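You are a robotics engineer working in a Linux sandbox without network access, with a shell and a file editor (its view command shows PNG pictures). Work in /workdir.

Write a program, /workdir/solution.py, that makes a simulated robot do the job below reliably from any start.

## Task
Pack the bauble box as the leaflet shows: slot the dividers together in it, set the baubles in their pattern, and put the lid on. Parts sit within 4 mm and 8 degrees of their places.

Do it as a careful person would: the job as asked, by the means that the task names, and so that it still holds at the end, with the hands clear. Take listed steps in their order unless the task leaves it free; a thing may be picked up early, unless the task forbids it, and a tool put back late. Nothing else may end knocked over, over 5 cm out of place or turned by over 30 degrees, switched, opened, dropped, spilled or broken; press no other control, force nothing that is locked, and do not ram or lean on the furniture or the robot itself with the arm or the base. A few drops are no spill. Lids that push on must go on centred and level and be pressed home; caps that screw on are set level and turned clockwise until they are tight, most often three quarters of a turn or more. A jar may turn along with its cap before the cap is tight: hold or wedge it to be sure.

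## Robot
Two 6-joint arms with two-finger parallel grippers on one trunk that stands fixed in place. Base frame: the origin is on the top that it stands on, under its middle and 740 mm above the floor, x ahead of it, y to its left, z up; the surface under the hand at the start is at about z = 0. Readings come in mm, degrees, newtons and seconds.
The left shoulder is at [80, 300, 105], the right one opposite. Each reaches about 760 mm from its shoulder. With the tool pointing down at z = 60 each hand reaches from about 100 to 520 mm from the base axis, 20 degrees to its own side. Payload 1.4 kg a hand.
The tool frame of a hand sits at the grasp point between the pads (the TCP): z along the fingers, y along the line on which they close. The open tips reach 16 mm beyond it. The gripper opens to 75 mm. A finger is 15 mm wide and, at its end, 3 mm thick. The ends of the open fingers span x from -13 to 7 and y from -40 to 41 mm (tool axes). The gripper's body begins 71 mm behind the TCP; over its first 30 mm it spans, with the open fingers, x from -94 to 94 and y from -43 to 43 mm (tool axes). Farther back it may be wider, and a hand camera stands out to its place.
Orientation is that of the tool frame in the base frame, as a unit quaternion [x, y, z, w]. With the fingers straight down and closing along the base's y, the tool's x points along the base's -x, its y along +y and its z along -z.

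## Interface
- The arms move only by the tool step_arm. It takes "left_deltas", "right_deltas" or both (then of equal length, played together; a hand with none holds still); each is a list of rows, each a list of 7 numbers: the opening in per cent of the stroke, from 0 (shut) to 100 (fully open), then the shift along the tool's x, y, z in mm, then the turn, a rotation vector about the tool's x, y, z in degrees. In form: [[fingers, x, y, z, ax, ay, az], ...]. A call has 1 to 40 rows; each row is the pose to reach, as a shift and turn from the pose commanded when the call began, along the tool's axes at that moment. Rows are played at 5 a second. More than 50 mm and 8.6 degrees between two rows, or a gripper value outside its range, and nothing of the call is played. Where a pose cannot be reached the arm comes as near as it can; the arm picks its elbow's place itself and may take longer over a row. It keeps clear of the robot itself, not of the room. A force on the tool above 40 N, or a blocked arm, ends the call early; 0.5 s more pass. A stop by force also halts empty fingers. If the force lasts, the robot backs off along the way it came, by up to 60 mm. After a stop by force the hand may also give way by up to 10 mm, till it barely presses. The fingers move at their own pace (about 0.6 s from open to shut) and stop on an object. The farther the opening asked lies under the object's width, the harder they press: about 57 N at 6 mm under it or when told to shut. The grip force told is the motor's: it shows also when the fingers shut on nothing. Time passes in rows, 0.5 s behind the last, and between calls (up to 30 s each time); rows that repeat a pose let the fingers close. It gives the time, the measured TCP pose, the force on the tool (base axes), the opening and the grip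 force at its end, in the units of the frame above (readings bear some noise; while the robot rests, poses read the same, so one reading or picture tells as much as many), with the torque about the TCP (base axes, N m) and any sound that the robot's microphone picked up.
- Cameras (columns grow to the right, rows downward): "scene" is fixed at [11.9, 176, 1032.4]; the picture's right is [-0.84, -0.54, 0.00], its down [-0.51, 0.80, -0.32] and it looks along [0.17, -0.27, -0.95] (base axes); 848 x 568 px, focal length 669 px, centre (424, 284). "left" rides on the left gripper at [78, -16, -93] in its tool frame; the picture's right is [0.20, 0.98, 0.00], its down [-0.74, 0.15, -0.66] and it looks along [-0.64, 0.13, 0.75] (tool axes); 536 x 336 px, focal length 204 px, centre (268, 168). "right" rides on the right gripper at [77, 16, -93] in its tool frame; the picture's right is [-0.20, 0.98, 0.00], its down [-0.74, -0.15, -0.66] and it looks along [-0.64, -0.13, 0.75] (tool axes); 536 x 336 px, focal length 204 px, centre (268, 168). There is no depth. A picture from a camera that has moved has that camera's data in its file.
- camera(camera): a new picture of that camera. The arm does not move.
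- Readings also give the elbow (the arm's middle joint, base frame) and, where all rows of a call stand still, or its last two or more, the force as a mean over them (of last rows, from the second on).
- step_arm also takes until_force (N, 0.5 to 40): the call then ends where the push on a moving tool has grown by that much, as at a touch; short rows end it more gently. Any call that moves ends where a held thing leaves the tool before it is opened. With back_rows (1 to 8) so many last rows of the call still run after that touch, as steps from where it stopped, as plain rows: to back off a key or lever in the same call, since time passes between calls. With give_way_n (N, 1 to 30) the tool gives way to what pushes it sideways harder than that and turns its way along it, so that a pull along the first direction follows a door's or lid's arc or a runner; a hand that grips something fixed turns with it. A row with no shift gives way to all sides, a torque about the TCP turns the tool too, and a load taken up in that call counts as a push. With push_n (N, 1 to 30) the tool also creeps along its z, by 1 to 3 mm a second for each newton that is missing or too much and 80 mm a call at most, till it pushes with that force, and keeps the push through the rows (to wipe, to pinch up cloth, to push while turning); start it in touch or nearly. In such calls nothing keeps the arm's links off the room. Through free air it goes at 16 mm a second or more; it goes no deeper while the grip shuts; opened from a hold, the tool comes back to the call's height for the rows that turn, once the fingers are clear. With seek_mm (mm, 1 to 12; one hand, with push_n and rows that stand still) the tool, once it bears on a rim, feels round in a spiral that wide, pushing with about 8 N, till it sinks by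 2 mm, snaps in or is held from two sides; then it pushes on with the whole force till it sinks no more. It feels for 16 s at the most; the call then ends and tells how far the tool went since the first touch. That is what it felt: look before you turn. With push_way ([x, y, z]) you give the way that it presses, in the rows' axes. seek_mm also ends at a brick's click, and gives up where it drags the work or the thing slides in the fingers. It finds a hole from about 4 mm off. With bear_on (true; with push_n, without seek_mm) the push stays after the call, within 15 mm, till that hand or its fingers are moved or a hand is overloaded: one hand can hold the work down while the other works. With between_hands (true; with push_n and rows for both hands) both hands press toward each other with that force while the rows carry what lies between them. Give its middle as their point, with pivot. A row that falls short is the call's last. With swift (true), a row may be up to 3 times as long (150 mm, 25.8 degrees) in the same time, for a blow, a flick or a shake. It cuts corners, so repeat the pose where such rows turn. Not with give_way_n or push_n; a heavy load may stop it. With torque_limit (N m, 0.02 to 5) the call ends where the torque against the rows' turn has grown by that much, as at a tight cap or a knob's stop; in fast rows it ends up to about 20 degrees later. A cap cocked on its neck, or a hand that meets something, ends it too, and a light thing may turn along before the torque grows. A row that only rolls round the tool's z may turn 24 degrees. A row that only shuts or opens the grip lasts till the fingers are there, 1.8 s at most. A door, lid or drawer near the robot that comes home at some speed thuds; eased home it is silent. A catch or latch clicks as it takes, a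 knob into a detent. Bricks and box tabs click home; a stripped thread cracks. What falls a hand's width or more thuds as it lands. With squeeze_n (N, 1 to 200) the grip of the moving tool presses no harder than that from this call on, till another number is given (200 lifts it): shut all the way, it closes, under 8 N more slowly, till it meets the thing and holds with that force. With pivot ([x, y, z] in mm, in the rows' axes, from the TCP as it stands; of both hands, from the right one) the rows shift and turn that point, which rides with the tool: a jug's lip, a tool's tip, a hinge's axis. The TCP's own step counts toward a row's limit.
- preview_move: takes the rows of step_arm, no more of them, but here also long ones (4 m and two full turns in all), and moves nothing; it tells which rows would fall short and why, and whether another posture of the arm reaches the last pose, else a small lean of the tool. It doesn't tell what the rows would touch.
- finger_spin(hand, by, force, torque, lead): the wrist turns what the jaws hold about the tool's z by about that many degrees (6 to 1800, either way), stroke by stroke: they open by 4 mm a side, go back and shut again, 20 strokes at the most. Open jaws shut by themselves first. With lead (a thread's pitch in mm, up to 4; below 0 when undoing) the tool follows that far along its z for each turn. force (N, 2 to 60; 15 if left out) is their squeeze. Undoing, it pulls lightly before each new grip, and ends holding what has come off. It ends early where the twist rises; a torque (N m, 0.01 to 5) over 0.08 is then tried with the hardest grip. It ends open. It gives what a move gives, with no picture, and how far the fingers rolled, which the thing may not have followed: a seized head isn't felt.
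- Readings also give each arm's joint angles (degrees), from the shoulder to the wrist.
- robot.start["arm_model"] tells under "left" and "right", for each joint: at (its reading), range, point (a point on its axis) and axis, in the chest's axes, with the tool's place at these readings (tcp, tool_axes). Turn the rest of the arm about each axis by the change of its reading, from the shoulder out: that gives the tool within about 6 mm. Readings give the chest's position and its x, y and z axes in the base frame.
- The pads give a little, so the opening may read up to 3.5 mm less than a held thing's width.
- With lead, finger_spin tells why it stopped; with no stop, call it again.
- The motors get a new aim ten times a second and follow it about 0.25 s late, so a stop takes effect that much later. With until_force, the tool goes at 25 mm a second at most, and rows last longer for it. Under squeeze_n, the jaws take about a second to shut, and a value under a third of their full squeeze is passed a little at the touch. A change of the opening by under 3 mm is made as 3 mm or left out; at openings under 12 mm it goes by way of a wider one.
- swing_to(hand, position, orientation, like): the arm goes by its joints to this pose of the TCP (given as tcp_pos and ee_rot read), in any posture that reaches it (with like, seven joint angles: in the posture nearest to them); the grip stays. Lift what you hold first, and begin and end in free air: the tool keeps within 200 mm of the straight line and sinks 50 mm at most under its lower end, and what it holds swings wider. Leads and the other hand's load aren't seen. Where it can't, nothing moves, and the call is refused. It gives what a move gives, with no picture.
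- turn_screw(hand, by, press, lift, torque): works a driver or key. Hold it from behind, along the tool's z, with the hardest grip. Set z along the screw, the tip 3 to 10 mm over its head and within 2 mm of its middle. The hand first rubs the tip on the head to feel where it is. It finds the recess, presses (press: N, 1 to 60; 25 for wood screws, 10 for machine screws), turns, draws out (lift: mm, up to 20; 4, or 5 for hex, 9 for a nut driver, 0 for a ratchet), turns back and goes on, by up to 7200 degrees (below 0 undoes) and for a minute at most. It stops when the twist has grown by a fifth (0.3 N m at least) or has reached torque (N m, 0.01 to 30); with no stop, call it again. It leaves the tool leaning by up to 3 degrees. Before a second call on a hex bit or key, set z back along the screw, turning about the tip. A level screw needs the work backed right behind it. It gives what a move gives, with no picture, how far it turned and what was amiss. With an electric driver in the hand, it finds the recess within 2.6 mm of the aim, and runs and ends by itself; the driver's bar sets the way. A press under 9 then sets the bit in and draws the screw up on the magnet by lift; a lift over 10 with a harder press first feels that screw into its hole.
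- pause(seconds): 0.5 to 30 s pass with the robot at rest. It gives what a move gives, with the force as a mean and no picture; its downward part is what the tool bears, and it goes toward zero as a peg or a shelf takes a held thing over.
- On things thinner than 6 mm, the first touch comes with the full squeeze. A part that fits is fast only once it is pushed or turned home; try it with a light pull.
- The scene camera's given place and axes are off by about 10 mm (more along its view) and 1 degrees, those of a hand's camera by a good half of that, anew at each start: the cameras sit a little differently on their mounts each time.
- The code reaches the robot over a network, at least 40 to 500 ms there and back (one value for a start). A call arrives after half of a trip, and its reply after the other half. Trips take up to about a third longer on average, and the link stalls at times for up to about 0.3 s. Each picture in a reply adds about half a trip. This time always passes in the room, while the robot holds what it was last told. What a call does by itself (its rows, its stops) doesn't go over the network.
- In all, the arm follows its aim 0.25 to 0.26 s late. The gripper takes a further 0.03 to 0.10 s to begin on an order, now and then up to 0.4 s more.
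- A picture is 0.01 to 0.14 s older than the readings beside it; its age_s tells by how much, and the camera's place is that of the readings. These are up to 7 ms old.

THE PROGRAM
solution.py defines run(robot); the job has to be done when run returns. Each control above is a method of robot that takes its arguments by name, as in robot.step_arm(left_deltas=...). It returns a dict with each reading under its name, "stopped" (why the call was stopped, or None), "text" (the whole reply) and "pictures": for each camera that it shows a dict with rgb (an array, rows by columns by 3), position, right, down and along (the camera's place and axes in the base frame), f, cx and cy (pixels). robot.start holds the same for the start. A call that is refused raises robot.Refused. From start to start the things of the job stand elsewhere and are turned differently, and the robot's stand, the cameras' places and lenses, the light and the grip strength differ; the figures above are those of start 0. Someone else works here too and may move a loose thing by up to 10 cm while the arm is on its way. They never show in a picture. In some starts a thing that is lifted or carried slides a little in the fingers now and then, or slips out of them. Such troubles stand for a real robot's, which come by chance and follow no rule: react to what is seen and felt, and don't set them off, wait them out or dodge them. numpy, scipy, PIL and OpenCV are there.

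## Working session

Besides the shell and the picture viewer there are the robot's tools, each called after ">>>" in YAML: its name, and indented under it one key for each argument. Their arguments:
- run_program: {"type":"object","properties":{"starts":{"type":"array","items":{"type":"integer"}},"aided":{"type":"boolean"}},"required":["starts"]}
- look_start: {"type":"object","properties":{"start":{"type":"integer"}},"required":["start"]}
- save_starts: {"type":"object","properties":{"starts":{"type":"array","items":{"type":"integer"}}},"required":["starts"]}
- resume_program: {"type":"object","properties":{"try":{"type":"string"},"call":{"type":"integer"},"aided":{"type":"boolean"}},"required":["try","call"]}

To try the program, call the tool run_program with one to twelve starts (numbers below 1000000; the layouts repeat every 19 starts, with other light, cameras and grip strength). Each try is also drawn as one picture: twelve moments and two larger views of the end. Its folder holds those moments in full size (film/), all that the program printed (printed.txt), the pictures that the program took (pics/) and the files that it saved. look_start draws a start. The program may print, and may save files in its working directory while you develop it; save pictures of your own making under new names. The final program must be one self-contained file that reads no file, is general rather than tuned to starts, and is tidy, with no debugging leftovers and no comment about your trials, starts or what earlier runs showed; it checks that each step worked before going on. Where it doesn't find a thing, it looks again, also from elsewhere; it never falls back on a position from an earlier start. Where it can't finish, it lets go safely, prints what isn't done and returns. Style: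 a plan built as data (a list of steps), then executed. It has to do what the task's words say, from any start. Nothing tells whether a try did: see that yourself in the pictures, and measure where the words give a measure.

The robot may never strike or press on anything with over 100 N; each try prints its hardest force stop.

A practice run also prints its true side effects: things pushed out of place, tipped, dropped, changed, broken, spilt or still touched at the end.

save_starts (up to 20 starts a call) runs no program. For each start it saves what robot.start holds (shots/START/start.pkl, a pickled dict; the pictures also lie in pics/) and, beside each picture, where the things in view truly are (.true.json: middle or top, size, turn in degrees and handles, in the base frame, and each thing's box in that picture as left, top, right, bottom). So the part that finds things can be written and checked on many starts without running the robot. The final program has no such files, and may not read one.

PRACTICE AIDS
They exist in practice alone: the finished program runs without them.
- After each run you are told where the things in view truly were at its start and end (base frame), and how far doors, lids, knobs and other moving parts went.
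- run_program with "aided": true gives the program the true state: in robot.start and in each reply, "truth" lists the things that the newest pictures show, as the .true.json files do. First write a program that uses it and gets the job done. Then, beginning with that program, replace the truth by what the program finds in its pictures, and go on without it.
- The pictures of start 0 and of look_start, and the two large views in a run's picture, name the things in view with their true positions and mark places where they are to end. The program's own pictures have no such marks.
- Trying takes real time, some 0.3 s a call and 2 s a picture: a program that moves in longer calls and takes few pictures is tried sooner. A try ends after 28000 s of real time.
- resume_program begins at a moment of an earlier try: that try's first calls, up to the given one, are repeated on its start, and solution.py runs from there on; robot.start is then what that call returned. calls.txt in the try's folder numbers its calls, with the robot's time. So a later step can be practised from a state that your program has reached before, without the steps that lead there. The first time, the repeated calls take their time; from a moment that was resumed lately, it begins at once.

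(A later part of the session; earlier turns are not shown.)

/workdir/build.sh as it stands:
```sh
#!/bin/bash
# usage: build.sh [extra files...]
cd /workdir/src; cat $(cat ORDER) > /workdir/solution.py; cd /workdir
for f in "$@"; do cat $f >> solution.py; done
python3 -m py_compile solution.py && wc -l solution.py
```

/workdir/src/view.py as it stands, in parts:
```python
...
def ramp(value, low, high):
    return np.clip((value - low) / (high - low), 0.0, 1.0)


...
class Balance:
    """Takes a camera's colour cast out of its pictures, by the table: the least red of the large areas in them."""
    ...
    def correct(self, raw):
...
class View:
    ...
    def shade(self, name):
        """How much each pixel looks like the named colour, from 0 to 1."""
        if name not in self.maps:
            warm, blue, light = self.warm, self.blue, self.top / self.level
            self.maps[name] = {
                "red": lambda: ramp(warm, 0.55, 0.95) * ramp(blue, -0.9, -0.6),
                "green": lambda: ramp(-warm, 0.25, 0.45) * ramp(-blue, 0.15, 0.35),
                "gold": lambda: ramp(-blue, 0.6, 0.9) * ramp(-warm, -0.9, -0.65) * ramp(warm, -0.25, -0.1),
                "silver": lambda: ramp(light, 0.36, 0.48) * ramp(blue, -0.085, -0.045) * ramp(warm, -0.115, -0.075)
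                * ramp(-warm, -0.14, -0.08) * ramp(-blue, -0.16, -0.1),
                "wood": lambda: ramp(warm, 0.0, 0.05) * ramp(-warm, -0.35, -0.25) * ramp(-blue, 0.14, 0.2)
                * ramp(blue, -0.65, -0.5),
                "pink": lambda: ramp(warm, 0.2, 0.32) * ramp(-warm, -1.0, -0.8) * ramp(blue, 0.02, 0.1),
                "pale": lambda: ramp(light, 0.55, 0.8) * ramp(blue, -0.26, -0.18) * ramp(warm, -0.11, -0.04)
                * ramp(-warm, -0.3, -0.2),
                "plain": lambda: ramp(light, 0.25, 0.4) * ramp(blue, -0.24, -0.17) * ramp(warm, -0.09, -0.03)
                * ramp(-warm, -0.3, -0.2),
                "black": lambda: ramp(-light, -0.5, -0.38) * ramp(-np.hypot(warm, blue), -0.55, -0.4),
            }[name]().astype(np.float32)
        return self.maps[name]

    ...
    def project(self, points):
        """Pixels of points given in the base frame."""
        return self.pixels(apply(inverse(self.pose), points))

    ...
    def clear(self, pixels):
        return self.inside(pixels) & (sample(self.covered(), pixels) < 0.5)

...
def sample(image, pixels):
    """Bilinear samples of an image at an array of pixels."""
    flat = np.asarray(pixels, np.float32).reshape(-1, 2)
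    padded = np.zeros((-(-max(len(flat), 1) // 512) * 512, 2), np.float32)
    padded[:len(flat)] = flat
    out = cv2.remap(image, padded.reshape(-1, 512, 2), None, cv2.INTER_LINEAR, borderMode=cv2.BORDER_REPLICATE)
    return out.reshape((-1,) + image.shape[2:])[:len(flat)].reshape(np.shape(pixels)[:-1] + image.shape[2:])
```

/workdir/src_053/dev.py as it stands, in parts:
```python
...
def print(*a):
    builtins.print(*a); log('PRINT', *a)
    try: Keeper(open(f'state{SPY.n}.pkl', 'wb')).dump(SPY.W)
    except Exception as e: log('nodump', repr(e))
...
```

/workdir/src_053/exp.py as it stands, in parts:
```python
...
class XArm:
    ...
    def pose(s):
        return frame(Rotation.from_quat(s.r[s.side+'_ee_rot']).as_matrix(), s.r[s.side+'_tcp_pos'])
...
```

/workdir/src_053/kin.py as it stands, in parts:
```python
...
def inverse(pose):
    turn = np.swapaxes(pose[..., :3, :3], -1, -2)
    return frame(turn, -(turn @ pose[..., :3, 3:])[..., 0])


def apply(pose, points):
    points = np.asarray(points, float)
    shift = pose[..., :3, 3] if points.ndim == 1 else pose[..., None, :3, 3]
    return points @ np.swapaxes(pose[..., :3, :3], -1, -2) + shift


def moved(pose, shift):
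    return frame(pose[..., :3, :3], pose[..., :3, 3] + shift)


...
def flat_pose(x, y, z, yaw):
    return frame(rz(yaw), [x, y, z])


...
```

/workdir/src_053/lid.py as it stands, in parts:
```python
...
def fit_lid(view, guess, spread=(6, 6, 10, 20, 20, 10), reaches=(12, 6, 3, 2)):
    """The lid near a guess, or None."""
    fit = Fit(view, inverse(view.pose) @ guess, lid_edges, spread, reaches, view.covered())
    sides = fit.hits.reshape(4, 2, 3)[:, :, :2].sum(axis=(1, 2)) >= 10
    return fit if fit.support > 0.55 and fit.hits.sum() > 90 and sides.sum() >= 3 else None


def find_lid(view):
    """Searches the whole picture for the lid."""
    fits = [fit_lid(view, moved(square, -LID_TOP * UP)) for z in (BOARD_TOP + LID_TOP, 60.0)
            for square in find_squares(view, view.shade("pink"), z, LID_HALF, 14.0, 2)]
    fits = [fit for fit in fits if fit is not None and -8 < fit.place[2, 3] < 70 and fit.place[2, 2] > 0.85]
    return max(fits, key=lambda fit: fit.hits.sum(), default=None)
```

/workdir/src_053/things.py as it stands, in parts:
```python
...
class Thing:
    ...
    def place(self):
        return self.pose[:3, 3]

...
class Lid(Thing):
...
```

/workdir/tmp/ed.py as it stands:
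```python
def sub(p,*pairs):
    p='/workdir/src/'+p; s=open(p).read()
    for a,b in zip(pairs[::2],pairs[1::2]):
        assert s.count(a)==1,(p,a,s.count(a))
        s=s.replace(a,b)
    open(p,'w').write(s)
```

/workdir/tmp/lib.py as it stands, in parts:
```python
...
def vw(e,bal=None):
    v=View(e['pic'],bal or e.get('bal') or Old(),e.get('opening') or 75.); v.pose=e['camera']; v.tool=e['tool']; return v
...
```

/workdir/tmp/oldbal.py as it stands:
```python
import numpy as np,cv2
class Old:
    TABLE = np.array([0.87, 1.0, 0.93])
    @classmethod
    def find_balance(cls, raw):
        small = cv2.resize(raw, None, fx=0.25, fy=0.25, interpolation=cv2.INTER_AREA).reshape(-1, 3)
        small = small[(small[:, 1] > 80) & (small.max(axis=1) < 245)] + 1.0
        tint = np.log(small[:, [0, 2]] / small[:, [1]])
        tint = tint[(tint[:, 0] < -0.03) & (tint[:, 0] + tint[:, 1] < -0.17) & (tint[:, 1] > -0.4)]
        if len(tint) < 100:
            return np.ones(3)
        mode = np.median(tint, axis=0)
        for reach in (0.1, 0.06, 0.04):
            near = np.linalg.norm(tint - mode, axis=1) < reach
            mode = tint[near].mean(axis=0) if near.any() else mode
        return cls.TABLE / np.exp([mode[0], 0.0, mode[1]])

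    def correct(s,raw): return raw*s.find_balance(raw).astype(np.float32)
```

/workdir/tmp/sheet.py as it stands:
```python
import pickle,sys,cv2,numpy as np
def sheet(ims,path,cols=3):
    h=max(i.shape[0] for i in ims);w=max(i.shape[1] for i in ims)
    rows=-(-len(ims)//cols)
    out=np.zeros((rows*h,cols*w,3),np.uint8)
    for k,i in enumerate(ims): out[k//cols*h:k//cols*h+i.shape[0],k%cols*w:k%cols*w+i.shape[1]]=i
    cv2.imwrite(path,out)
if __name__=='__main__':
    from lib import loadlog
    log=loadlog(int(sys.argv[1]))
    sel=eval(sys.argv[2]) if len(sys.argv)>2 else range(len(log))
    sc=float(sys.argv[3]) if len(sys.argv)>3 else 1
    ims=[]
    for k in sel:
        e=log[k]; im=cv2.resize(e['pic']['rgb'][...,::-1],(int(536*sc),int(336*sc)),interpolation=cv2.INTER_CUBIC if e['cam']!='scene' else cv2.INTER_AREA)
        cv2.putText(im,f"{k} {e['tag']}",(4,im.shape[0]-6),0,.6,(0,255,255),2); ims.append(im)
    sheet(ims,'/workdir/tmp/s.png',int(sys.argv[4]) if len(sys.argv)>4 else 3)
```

View /workdir/tmp/s.png

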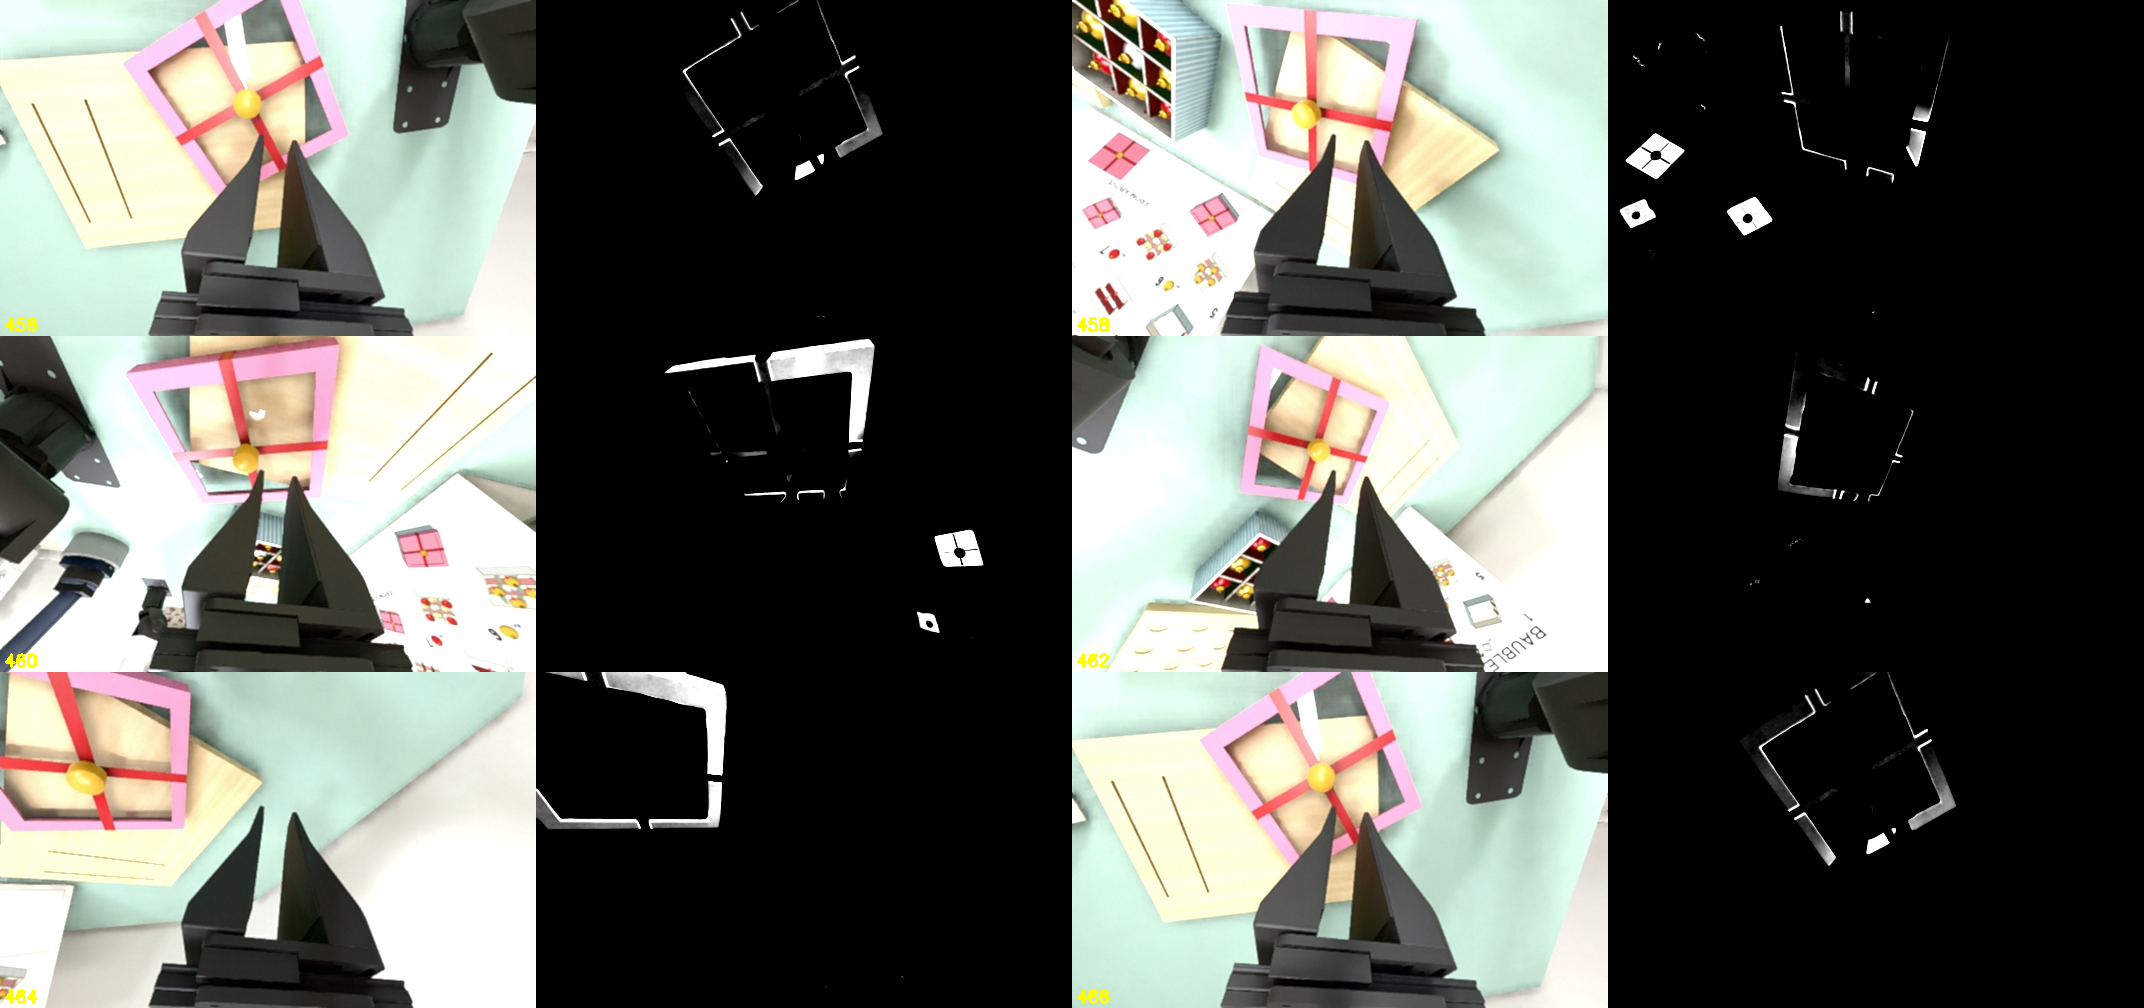

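```bash
cd /workdir; cat src/fit.py; cd tmp; cat > t137.py <<'EOF'
from lib import *
def load(d):
    f=open(d+'/log.pkl','rb'); out=[]
    try:
        while True: out.append(pickle.load(f))
    except (EOFError,pickle.UnpicklingError): pass
    return out
def one(d):
    log=load(d); B={c:Balance() for c in ('left','right','scene')}; out=[]
    for i,e in enumerate(log):
        raw=np.asarray(e['pic']['rgb'],np.float32)
        T=[t for t in e['truth'] or [] if t['name']=='window lid']
        if T and e['cam']!='scene' and i>len(log)-14 and np.linalg.norm(np.array(T[0]['centre'])-e['camera'][:3,3])<400:
            out.append(dict(run=os.path.basename(d),e=e,t=T[0],bal=B[e['cam']].tints[-6000:].copy()))
        if i%3==0 or len(B[e['cam']].tints)<3000: B[e['cam']].correct(raw)
    return out
from multiprocessing import Pool
ds=[d for d in sorted(glob.glob('/workdir/runs/0[34][0-9]_start*')) if os.path.exists(d+'/log.pkl') and os.path.basename(d)[:3] in ('035','043','046','048')]
cases=sum(Pool(4).map(one,ds),[])
print(len(cases)); pickle.dump(cases,open('lids.pkl','wb'))
EOF
nproc; time python3 t137.py
```

```text
# Fitting edge models to pictures.


class Edge:
    """A straight edge of a model; its colour lies on the side opposite to 'out'."""

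    def __init__(self, a, b, out, colour, brighter, weight=1.0, spacing=3.0):
        self.a, self.b, self.out = np.array(a, float), np.array(b, float), np.array(out, float)
        self.colour, self.brighter, self.weight, self.spacing = colour, brighter, weight, spacing


def shadowed(points, eye, blocks):
    """Which points are hidden from the eye by blocks given as (low corner, high corner)."""
    if not len(blocks):
        return np.zeros(len(points), bool)
    blocks = np.asarray(blocks, float)
    way = (points - eye)[:, None, :]
    way = np.where(np.abs(way) < 1e-6, 1e-6, way)
    first, second = (blocks[:, 0] + 0.15 - eye) / way, (blocks[:, 1] - 0.15 - eye) / way
    enter, leave = np.minimum(first, second).max(axis=2), np.maximum(first, second).min(axis=2)
    return ((enter < leave) & (enter < 1.0) & (leave > 0.0)).any(axis=1)


def edge_samples(view, pose, edge, blocks=(), covered=None):
    """Model points along an edge that are in sight, with their pixels and outward normals."""
    ends = apply(pose, [edge.a, edge.b])
    if ends[:, 2].max() < 25.0:
        return None
    length = np.linalg.norm(np.diff(view.pixels(np.c_[ends[:, :2], np.maximum(ends[:, 2], 25.0)]), axis=0))
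    count = int(np.clip(length / edge.spacing, 2, 60))
    points = edge.a + np.outer((np.arange(count) + 0.5) / count, edge.b - edge.a)
    seen = apply(pose, points)
    pixels = view.pixels(seen)
    keep = (seen[:, 2] > 25.0) & view.inside(pixels) & ~shadowed(points, inverse(pose)[:3, 3], blocks)
    if covered is not None:
        keep &= sample(covered, pixels) < 0.3
    if keep.sum() < 2 or length < 3.0:
        return None
    points, pixels = points[keep], pixels[keep]
    along = unit(pixels[-1] - pixels[0])
    normal = np.array([-along[1], along[0]])
    outward = view.pixels(apply(pose, points[len(points) // 2] + 0.1 * edge.out)) - pixels[len(points) // 2]
    return points, pixels, normal * (1.0 if normal @ outward > 0 else -1.0)


def edge_response(view, edge, pixels, normal, reach):
    """Strength of the wanted edge at each offset along the normal."""
    offsets = np.arange(-reach - 1.5, reach + 1.51, 0.5)
    spots = pixels[:, None, :] + offsets[None, :, None] * normal
    along = np.array([normal[1], -normal[0]])
    image = view.rosy if edge.colour == "pink" else view.grey
    grey = sum(sample(image, spots + k * along) for k in (-1.0, 0.0, 1.0)) / 3.0
    step = (grey[:, 1:-5] + grey[:, 2:-4] - grey[:, 4:-2] - grey[:, 5:-1]) / (2.0 * view.level)
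    step = step * edge.brighter if edge.brighter else np.abs(step)
    shade = sample(view.shade(edge.colour), spots)
    gate = np.maximum(shade[:, :-6], shade[:, 1:-5])
    gate = cv2.dilate(gate, np.ones((1, 3), np.uint8))
    gate = gate * view.inside(spots[:, 3:-3], 1.0)
    return offsets[3:-3], step, gate


def match_edges(view, pose, edges, reach, blocks=(), covered=None, whole=False):
    """Finds the edges in the picture: rows of model point, normal, target offset, weight and edge number."""
    rows, looked = [], np.zeros(len(edges))
    for number, edge in enumerate(edges):
        found = edge_samples(view, pose, edge, blocks, covered)
        if found is None:
            continue
        points, pixels, normal = found
        looked[number] = len(points)
        offsets, step, gate = edge_response(view, edge, pixels, normal, reach)
        score = np.maximum(step, 0.0) * gate
        index = np.arange(len(points))
        if whole and len(points) >= 6:
            ends = np.arange(0, len(offsets), 2)
            share = np.linalg.norm(pixels - pixels[0], axis=1) / np.linalg.norm(pixels[-1] - pixels[0])
            path = np.rint(ends[:, None, None] * (1 - share) + ends[None, :, None] * share).astype(int)
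            total = np.minimum(cv2.dilate(score, np.ones((1, 3), np.uint8)), 0.2)[index, path].sum(axis=2)
            total *= 1.0 - 0.15 * (offsets[ends, None] ** 2 + offsets[None, ends] ** 2) / reach ** 2
            line = path[np.unravel_index(np.argmax(total), total.shape)]
            score = score * (np.abs(np.arange(len(offsets)) - line[:, None]) <= 3)
        best = np.argmax(np.sqrt(score) * (1.0 - 0.5 * (offsets / reach) ** 2), axis=1)
        best = np.clip(best, 1, len(offsets) - 2)
        for _ in range(2):
            best = np.clip(best + np.argmax(step[index[:, None], best[:, None] + [-1, 0, 1]], axis=1) - 1,
                           1, len(offsets) - 2)
        before, peak, after = (step[index, best + k] for k in (-1, 0, 1))
        good = (score[index, best] > 0.03) & (peak >= before) & (peak >= after)
        shift = offsets[best] + 0.25 * (after - before) / np.maximum(2 * peak - before - after, 1e-6)
        weight = edge.weight * np.minimum(score[index, best] / 0.1, 1.0)
        rows.append(np.c_[points, np.tile(normal, (len(points), 1)), pixels @ normal + shift, weight,
                          np.full(len(points), number)][good])
    return (np.vstack(rows) if rows else np.zeros((0, 8))), looked


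def misses(view, pose, rows):
    return np.sum(view.pixels(apply(pose, rows[:, :3])) * rows[:, 3:5], axis=1) - rows[:, 5]


def solve_pose(view, pose, rows, prior, spread, scale):
    """Robust least squares for the model's pose in the camera and for how far glare moves its edges outward."""
    stiff = np.diag(1.0 / np.asarray(spread, float) ** 2)
    total, glare = stiff, 0.0
    for tolerance in (4 * scale, 2 * scale, scale, scale, scale):
        miss = misses(view, pose, rows) + glare
        seen = apply(pose, rows[:, :3])
        slope = np.c_[rows[:, 3:5], -np.sum(rows[:, 3:5] * seen[:, :2], axis=1) / seen[:, 2]]
        slope = (slope * view.f / seen[:, 2:]) @ pose[:3, :3]
        jacobian = np.c_[np.radians(np.cross(rows[:, :3], slope)), slope, np.ones(len(rows))]
        weight = 2.0 * rows[:, 6] / (1.0 + (miss / tolerance) ** 2) ** 2
        total = jacobian.T @ (jacobian * weight[:, None]) + stiff
        step = np.linalg.solve(total, jacobian.T @ (weight * miss) + stiff @ np.r_[offset_from(prior, pose), glare])
        pose, glare = pose @ twist(-step[:6]), np.clip(glare - step[6], 0.0, 1.0)
    return pose, glare, np.linalg.inv(total)[:6, :6]


class Fit:
    """A model's pose in a camera, and how well the picture bears it out."""

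    def __init__(self, view, pose, edges, spread, reaches, covered=None, blocks=(), glare=0.001):
        prior, spread = pose, [*spread, glare]
        for reach in reaches:
            wanted = edges(pose) if callable(edges) else edges
            rows, looked = match_edges(view, pose, wanted, reach, blocks, covered, whole=reach > 3)
            pose, glare, self.covariance = solve_pose(view, pose, rows, prior, spread, 0.5 + 0.12 * reach)
        self.pose, self.looked, good = pose, looked, np.abs(misses(view, pose, rows) + glare) < 0.9
        self.hits = np.bincount(rows[good, 7].astype(int), minlength=len(looked))
        self.support = self.hits.sum() / max(looked.sum(), 1.0)
        self.place = view.pose @ pose
2
474
real	0m31.478s
user	0m48.812s
sys	0m7.092s
```

```bash
cd /workdir/tmp; cat > t138.py <<'EOF'
from lib import *
cases=pickle.load(open('lids.pkl','rb'))
def pink(v,k,kb):
    return (ramp(v.warm + k*v.glare, 0.2, 0.32) * ramp(-v.warm, -1.0, -0.8) * ramp(v.blue - kb*v.glare, 0.02, 0.1)).astype(np.float32)
modes=[(0,0),(0.2,0),(0.24,0),(0.24,0.02),(0.28,0)]
R=[]
for c in cases:
    t=c['t']
    if t['tilt']>2: continue
    e=c['e']; pose=flat_pose(*t['centre'][:2],t['centre'][2]-21,t['yaw'])
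    b=Balance(); b.tints=c['bal']; v=vw(e,b)
    px=v.project(apply(pose,Lid.SPOTS)); vis=v.clear(px).mean()
    if vis<0.5 or apply(inverse(v.pose),pose[:3,3])[2]<50: continue
    gl=sample(v.glare,px)[v.clear(px)].mean(); row=[gl,vis]
    for k,kb in modes:
        v.maps['pink']=pink(v,k,kb)
        f=fit_lid(v,moved(pose,np.array([2,-2,0.])),(4,4,6,10,10,6))
        row+=[np.nan if f is None else np.linalg.norm(f.place[:3,3]-pose[:3,3]), np.nan if f is None else f.support]
    R.append(row)
    if gl>0.3 and np.isnan(row[2::2]).any() : print(c['run'],e['call'],np.array(row),'w/b',np.median(sample(v.warm,px)).round(2),np.median(sample(v.blue,px)).round(2))
R=np.array(R)
for name,m in (('glare',R[:,0]>0.3),('normal',R[:,0]<=0.3)):
    print(name,m.sum(),'fail',np.isnan(R[m,2::2]).sum(0),'err',np.nanmean(R[m,2::2],0),np.nanmax(R[m,2::2],0),'support',np.nanmean(R[m,3::2],0))
EOF
python3 t138.py
```

```text
035_start1018 495 [0.93 0.88  nan  nan 1.39 0.71 1.39 0.71 1.39 0.71 1.39 0.71] w/b 0.25 0.18
043_start102 556 [1.   0.88  nan  nan 1.62 0.68 1.64 0.68 1.61 0.69 1.64 0.68] w/b 0.17 0.16
043_start102 558 [1.   0.69  nan  nan 1.51 0.69 1.53 0.69 1.51 0.69 1.54 0.69] w/b 0.18 0.16
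046_start102 454 [0.67 0.75  nan  nan 1.81 0.84 1.81 0.84 1.81 0.84 1.81 0.84] w/b 0.22 0.19
046_start102 456 [1.   0.75  nan  nan 1.24 0.85 1.24 0.85 1.24 0.85 1.24 0.85] w/b 0.2 0.18
046_start102 458 [1.   0.88  nan  nan 1.33 0.89 1.41 0.9  1.31 0.87 1.42 0.89] w/b 0.12 0.12
046_start102 460 [1.   0.94  nan  nan 1.52 0.87 1.53 0.87 1.52 0.87 1.53 0.87] w/b 0.18 0.18
046_start102 462 [1.   0.88  nan  nan 2.07 0.93 2.07 0.94 2.06 0.93 2.07 0.93] w/b 0.2 0.18
046_start102 468 [1.   0.81  nan  nan 1.59 0.86 1.6  0.86 1.58 0.86 1.6  0.86] w/b 0.19 0.19
046_start102 477 [1.   0.75  nan  nan 2.83 0.72 2.83 0.72 2.84 0.72 2.83 0.72] w/b 0.2 0.19
046_start102 487 [1.   0.88  nan  nan 2.93 0.71 2.93 0.71 2.93 0.71 2.93 0.71] w/b 0.18 0.18
046_start102 489 [1.   0.69  nan  nan 2.71 0.68 2.71 0.68 2.71 0.67 2.71 0.68] w/b 0.18 0.16
glare 73 fail [12  0  0  0  0] err [1.7  1.73 1.73 1.73 1.73] [3.39 3.39 3.39 3.39 3.39] support [0.82 0.84 0.84 0.84 0.84]
normal 231 fail [1 1 1 1 1] err [1.66 1.66 1.66 1.66 1.66] [5.22 5.22 5.22 5.22 5.22] support [0.87 0.87 0.87 0.87 0.87]
```

```bash
cd /workdir/tmp; python3 - <<'EOF'
from ed import sub
sub('view.py','''                "pink": lambda: ramp(warm, 0.2, 0.32) * ramp(-warm, -1.0, -0.8) * ramp(blue, 0.02, 0.1),
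''','''                "pink": lambda: ramp(warm + 0.24 * self.glare, 0.2, 0.32) * ramp(-warm, -1.0, -0.8)
                * ramp(blue, 0.02, 0.1),
''')
EOF
cat > t139.py <<'EOF'
from lib import *
def load(d):
    f=open(d+'/log.pkl','rb'); out=[]
    try:
        while True: out.append(pickle.load(f))
    except (EOFError,pickle.UnpicklingError): pass
    return out
def one(d):
    log=load('/workdir/runs/'+d); B={c:Balance() for c in ('left','right','scene')}; n=0; found=0; wrong=[]
    lid=None
    for i,e in enumerate(log[:70]):
        v=vw(e,B[e['cam']])
        T=[t for t in e['truth'] or [] if t['name']=='window lid']
        if i<10: continue
        f=find_lid(v); n+=1
        if f is not None:
            found+=1
            if not T or np.linalg.norm(apply(f.place,[0,0,21.])-T[0]['centre'])>8: wrong.append((e['call'],f.place[:3,3],T and T[0]['centre']))
    return d,n,found,wrong
from multiprocessing import Pool
for r in Pool(2).map(one,['046_start102','043_start102','047_start125','035_start1018','046_start112','035_start68']): print(r)
EOF
python3 t139.py
cat > t140.py <<'EOF'
from lib import *
def hand(d,cam):
    im=cv2.imread(f'{d}/pics/000_{cam}.png')[...,::-1].astype(float)
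    t=(im[...,1]>im[...,0]*1.04)&(im[...,1]>90)
    return np.median(im[300:330,200:330]), np.percentile(im.max(axis=2),[60,80]), (im[...,0]>248).mean()
for d,cam in [('046_start102','left'),('053_start226','left'),('047_start125','right'),('035_start1018','left'),('021_start6','right'),('049_start219','left'),('035_start1031','right'),('053_start221','left'),('053_start222','left'),('053_start223','left'),('053_start224','left'),('053_start221','right'),('053_start222','right'),('053_start223','right')]:
    print(d,cam,hand('/workdir/runs/'+d,cam))
EOF
python3 t140.py
```

```text
('046_start102', 60, 12, [(315, array([259.96, 331.1 ,  21.11]), [261.0, 338.0, 37.0])])
('043_start102', 60, 21, [(31, array([260.25, 308.56,  20.3 ]), [261.0, 338.0, 37.0]), (45, array([271.11, 334.46,  15.09]), [261.0, 338.0, 37.0])])
('047_start125', 60, 11, [])
('035_start1018', 60, 9, [])
('046_start112', 60, 3, [])
('035_start68', 60, 11, [])
046_start102 left (np.float64(48.0), array([254., 255.]), np.float64(0.3792977078891258))
053_start226 left (np.float64(28.0), array([199., 221.]), np.float64(0.0031705312722103765))
047_start125 right (np.float64(49.0), array([234., 245.]), np.float64(0.1117292999289268))
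035_start1018 left (np.float64(31.0), array([205., 231.]), np.float64(0.14618869936034115))
021_start6 right (np.float64(27.0), array([215., 226.]), np.float64(0.04090040867093106))
049_start219 left (np.float64(34.0), array([194., 215.]), np.float64(1.665778251599147e-05))
035_start1031 right (np.float64(42.0), array([223., 246.]), np.float64(0.050278740227434254))
053_start221 left (np.float64(28.0), array([186., 221.]), np.float64(0.0008273365316275764))
053_start222 left (np.float64(19.0), array([164., 204.]), np.float64(0.0))
053_start223 left (np.float64(32.0), array([192., 231.]), np.float64(0.021527407604832977))
053_start224 left (np.float64(33.0), array([168., 201.]), np.float64(0.0))
053_start221 right (np.float64(203.0), array([193., 202.]), np.float64(0.00014436744847192608))
053_start222 right (np.float64(36.0), array([187., 196.]), np.float64(0.0))
053_start223 right (np.float64(36.0), array([192., 209.]), np.float64(0.004175550817341862))
```

```bash
cd /workdir; ./build.sh src/dev.py
```

```text
2653 solution.py
```

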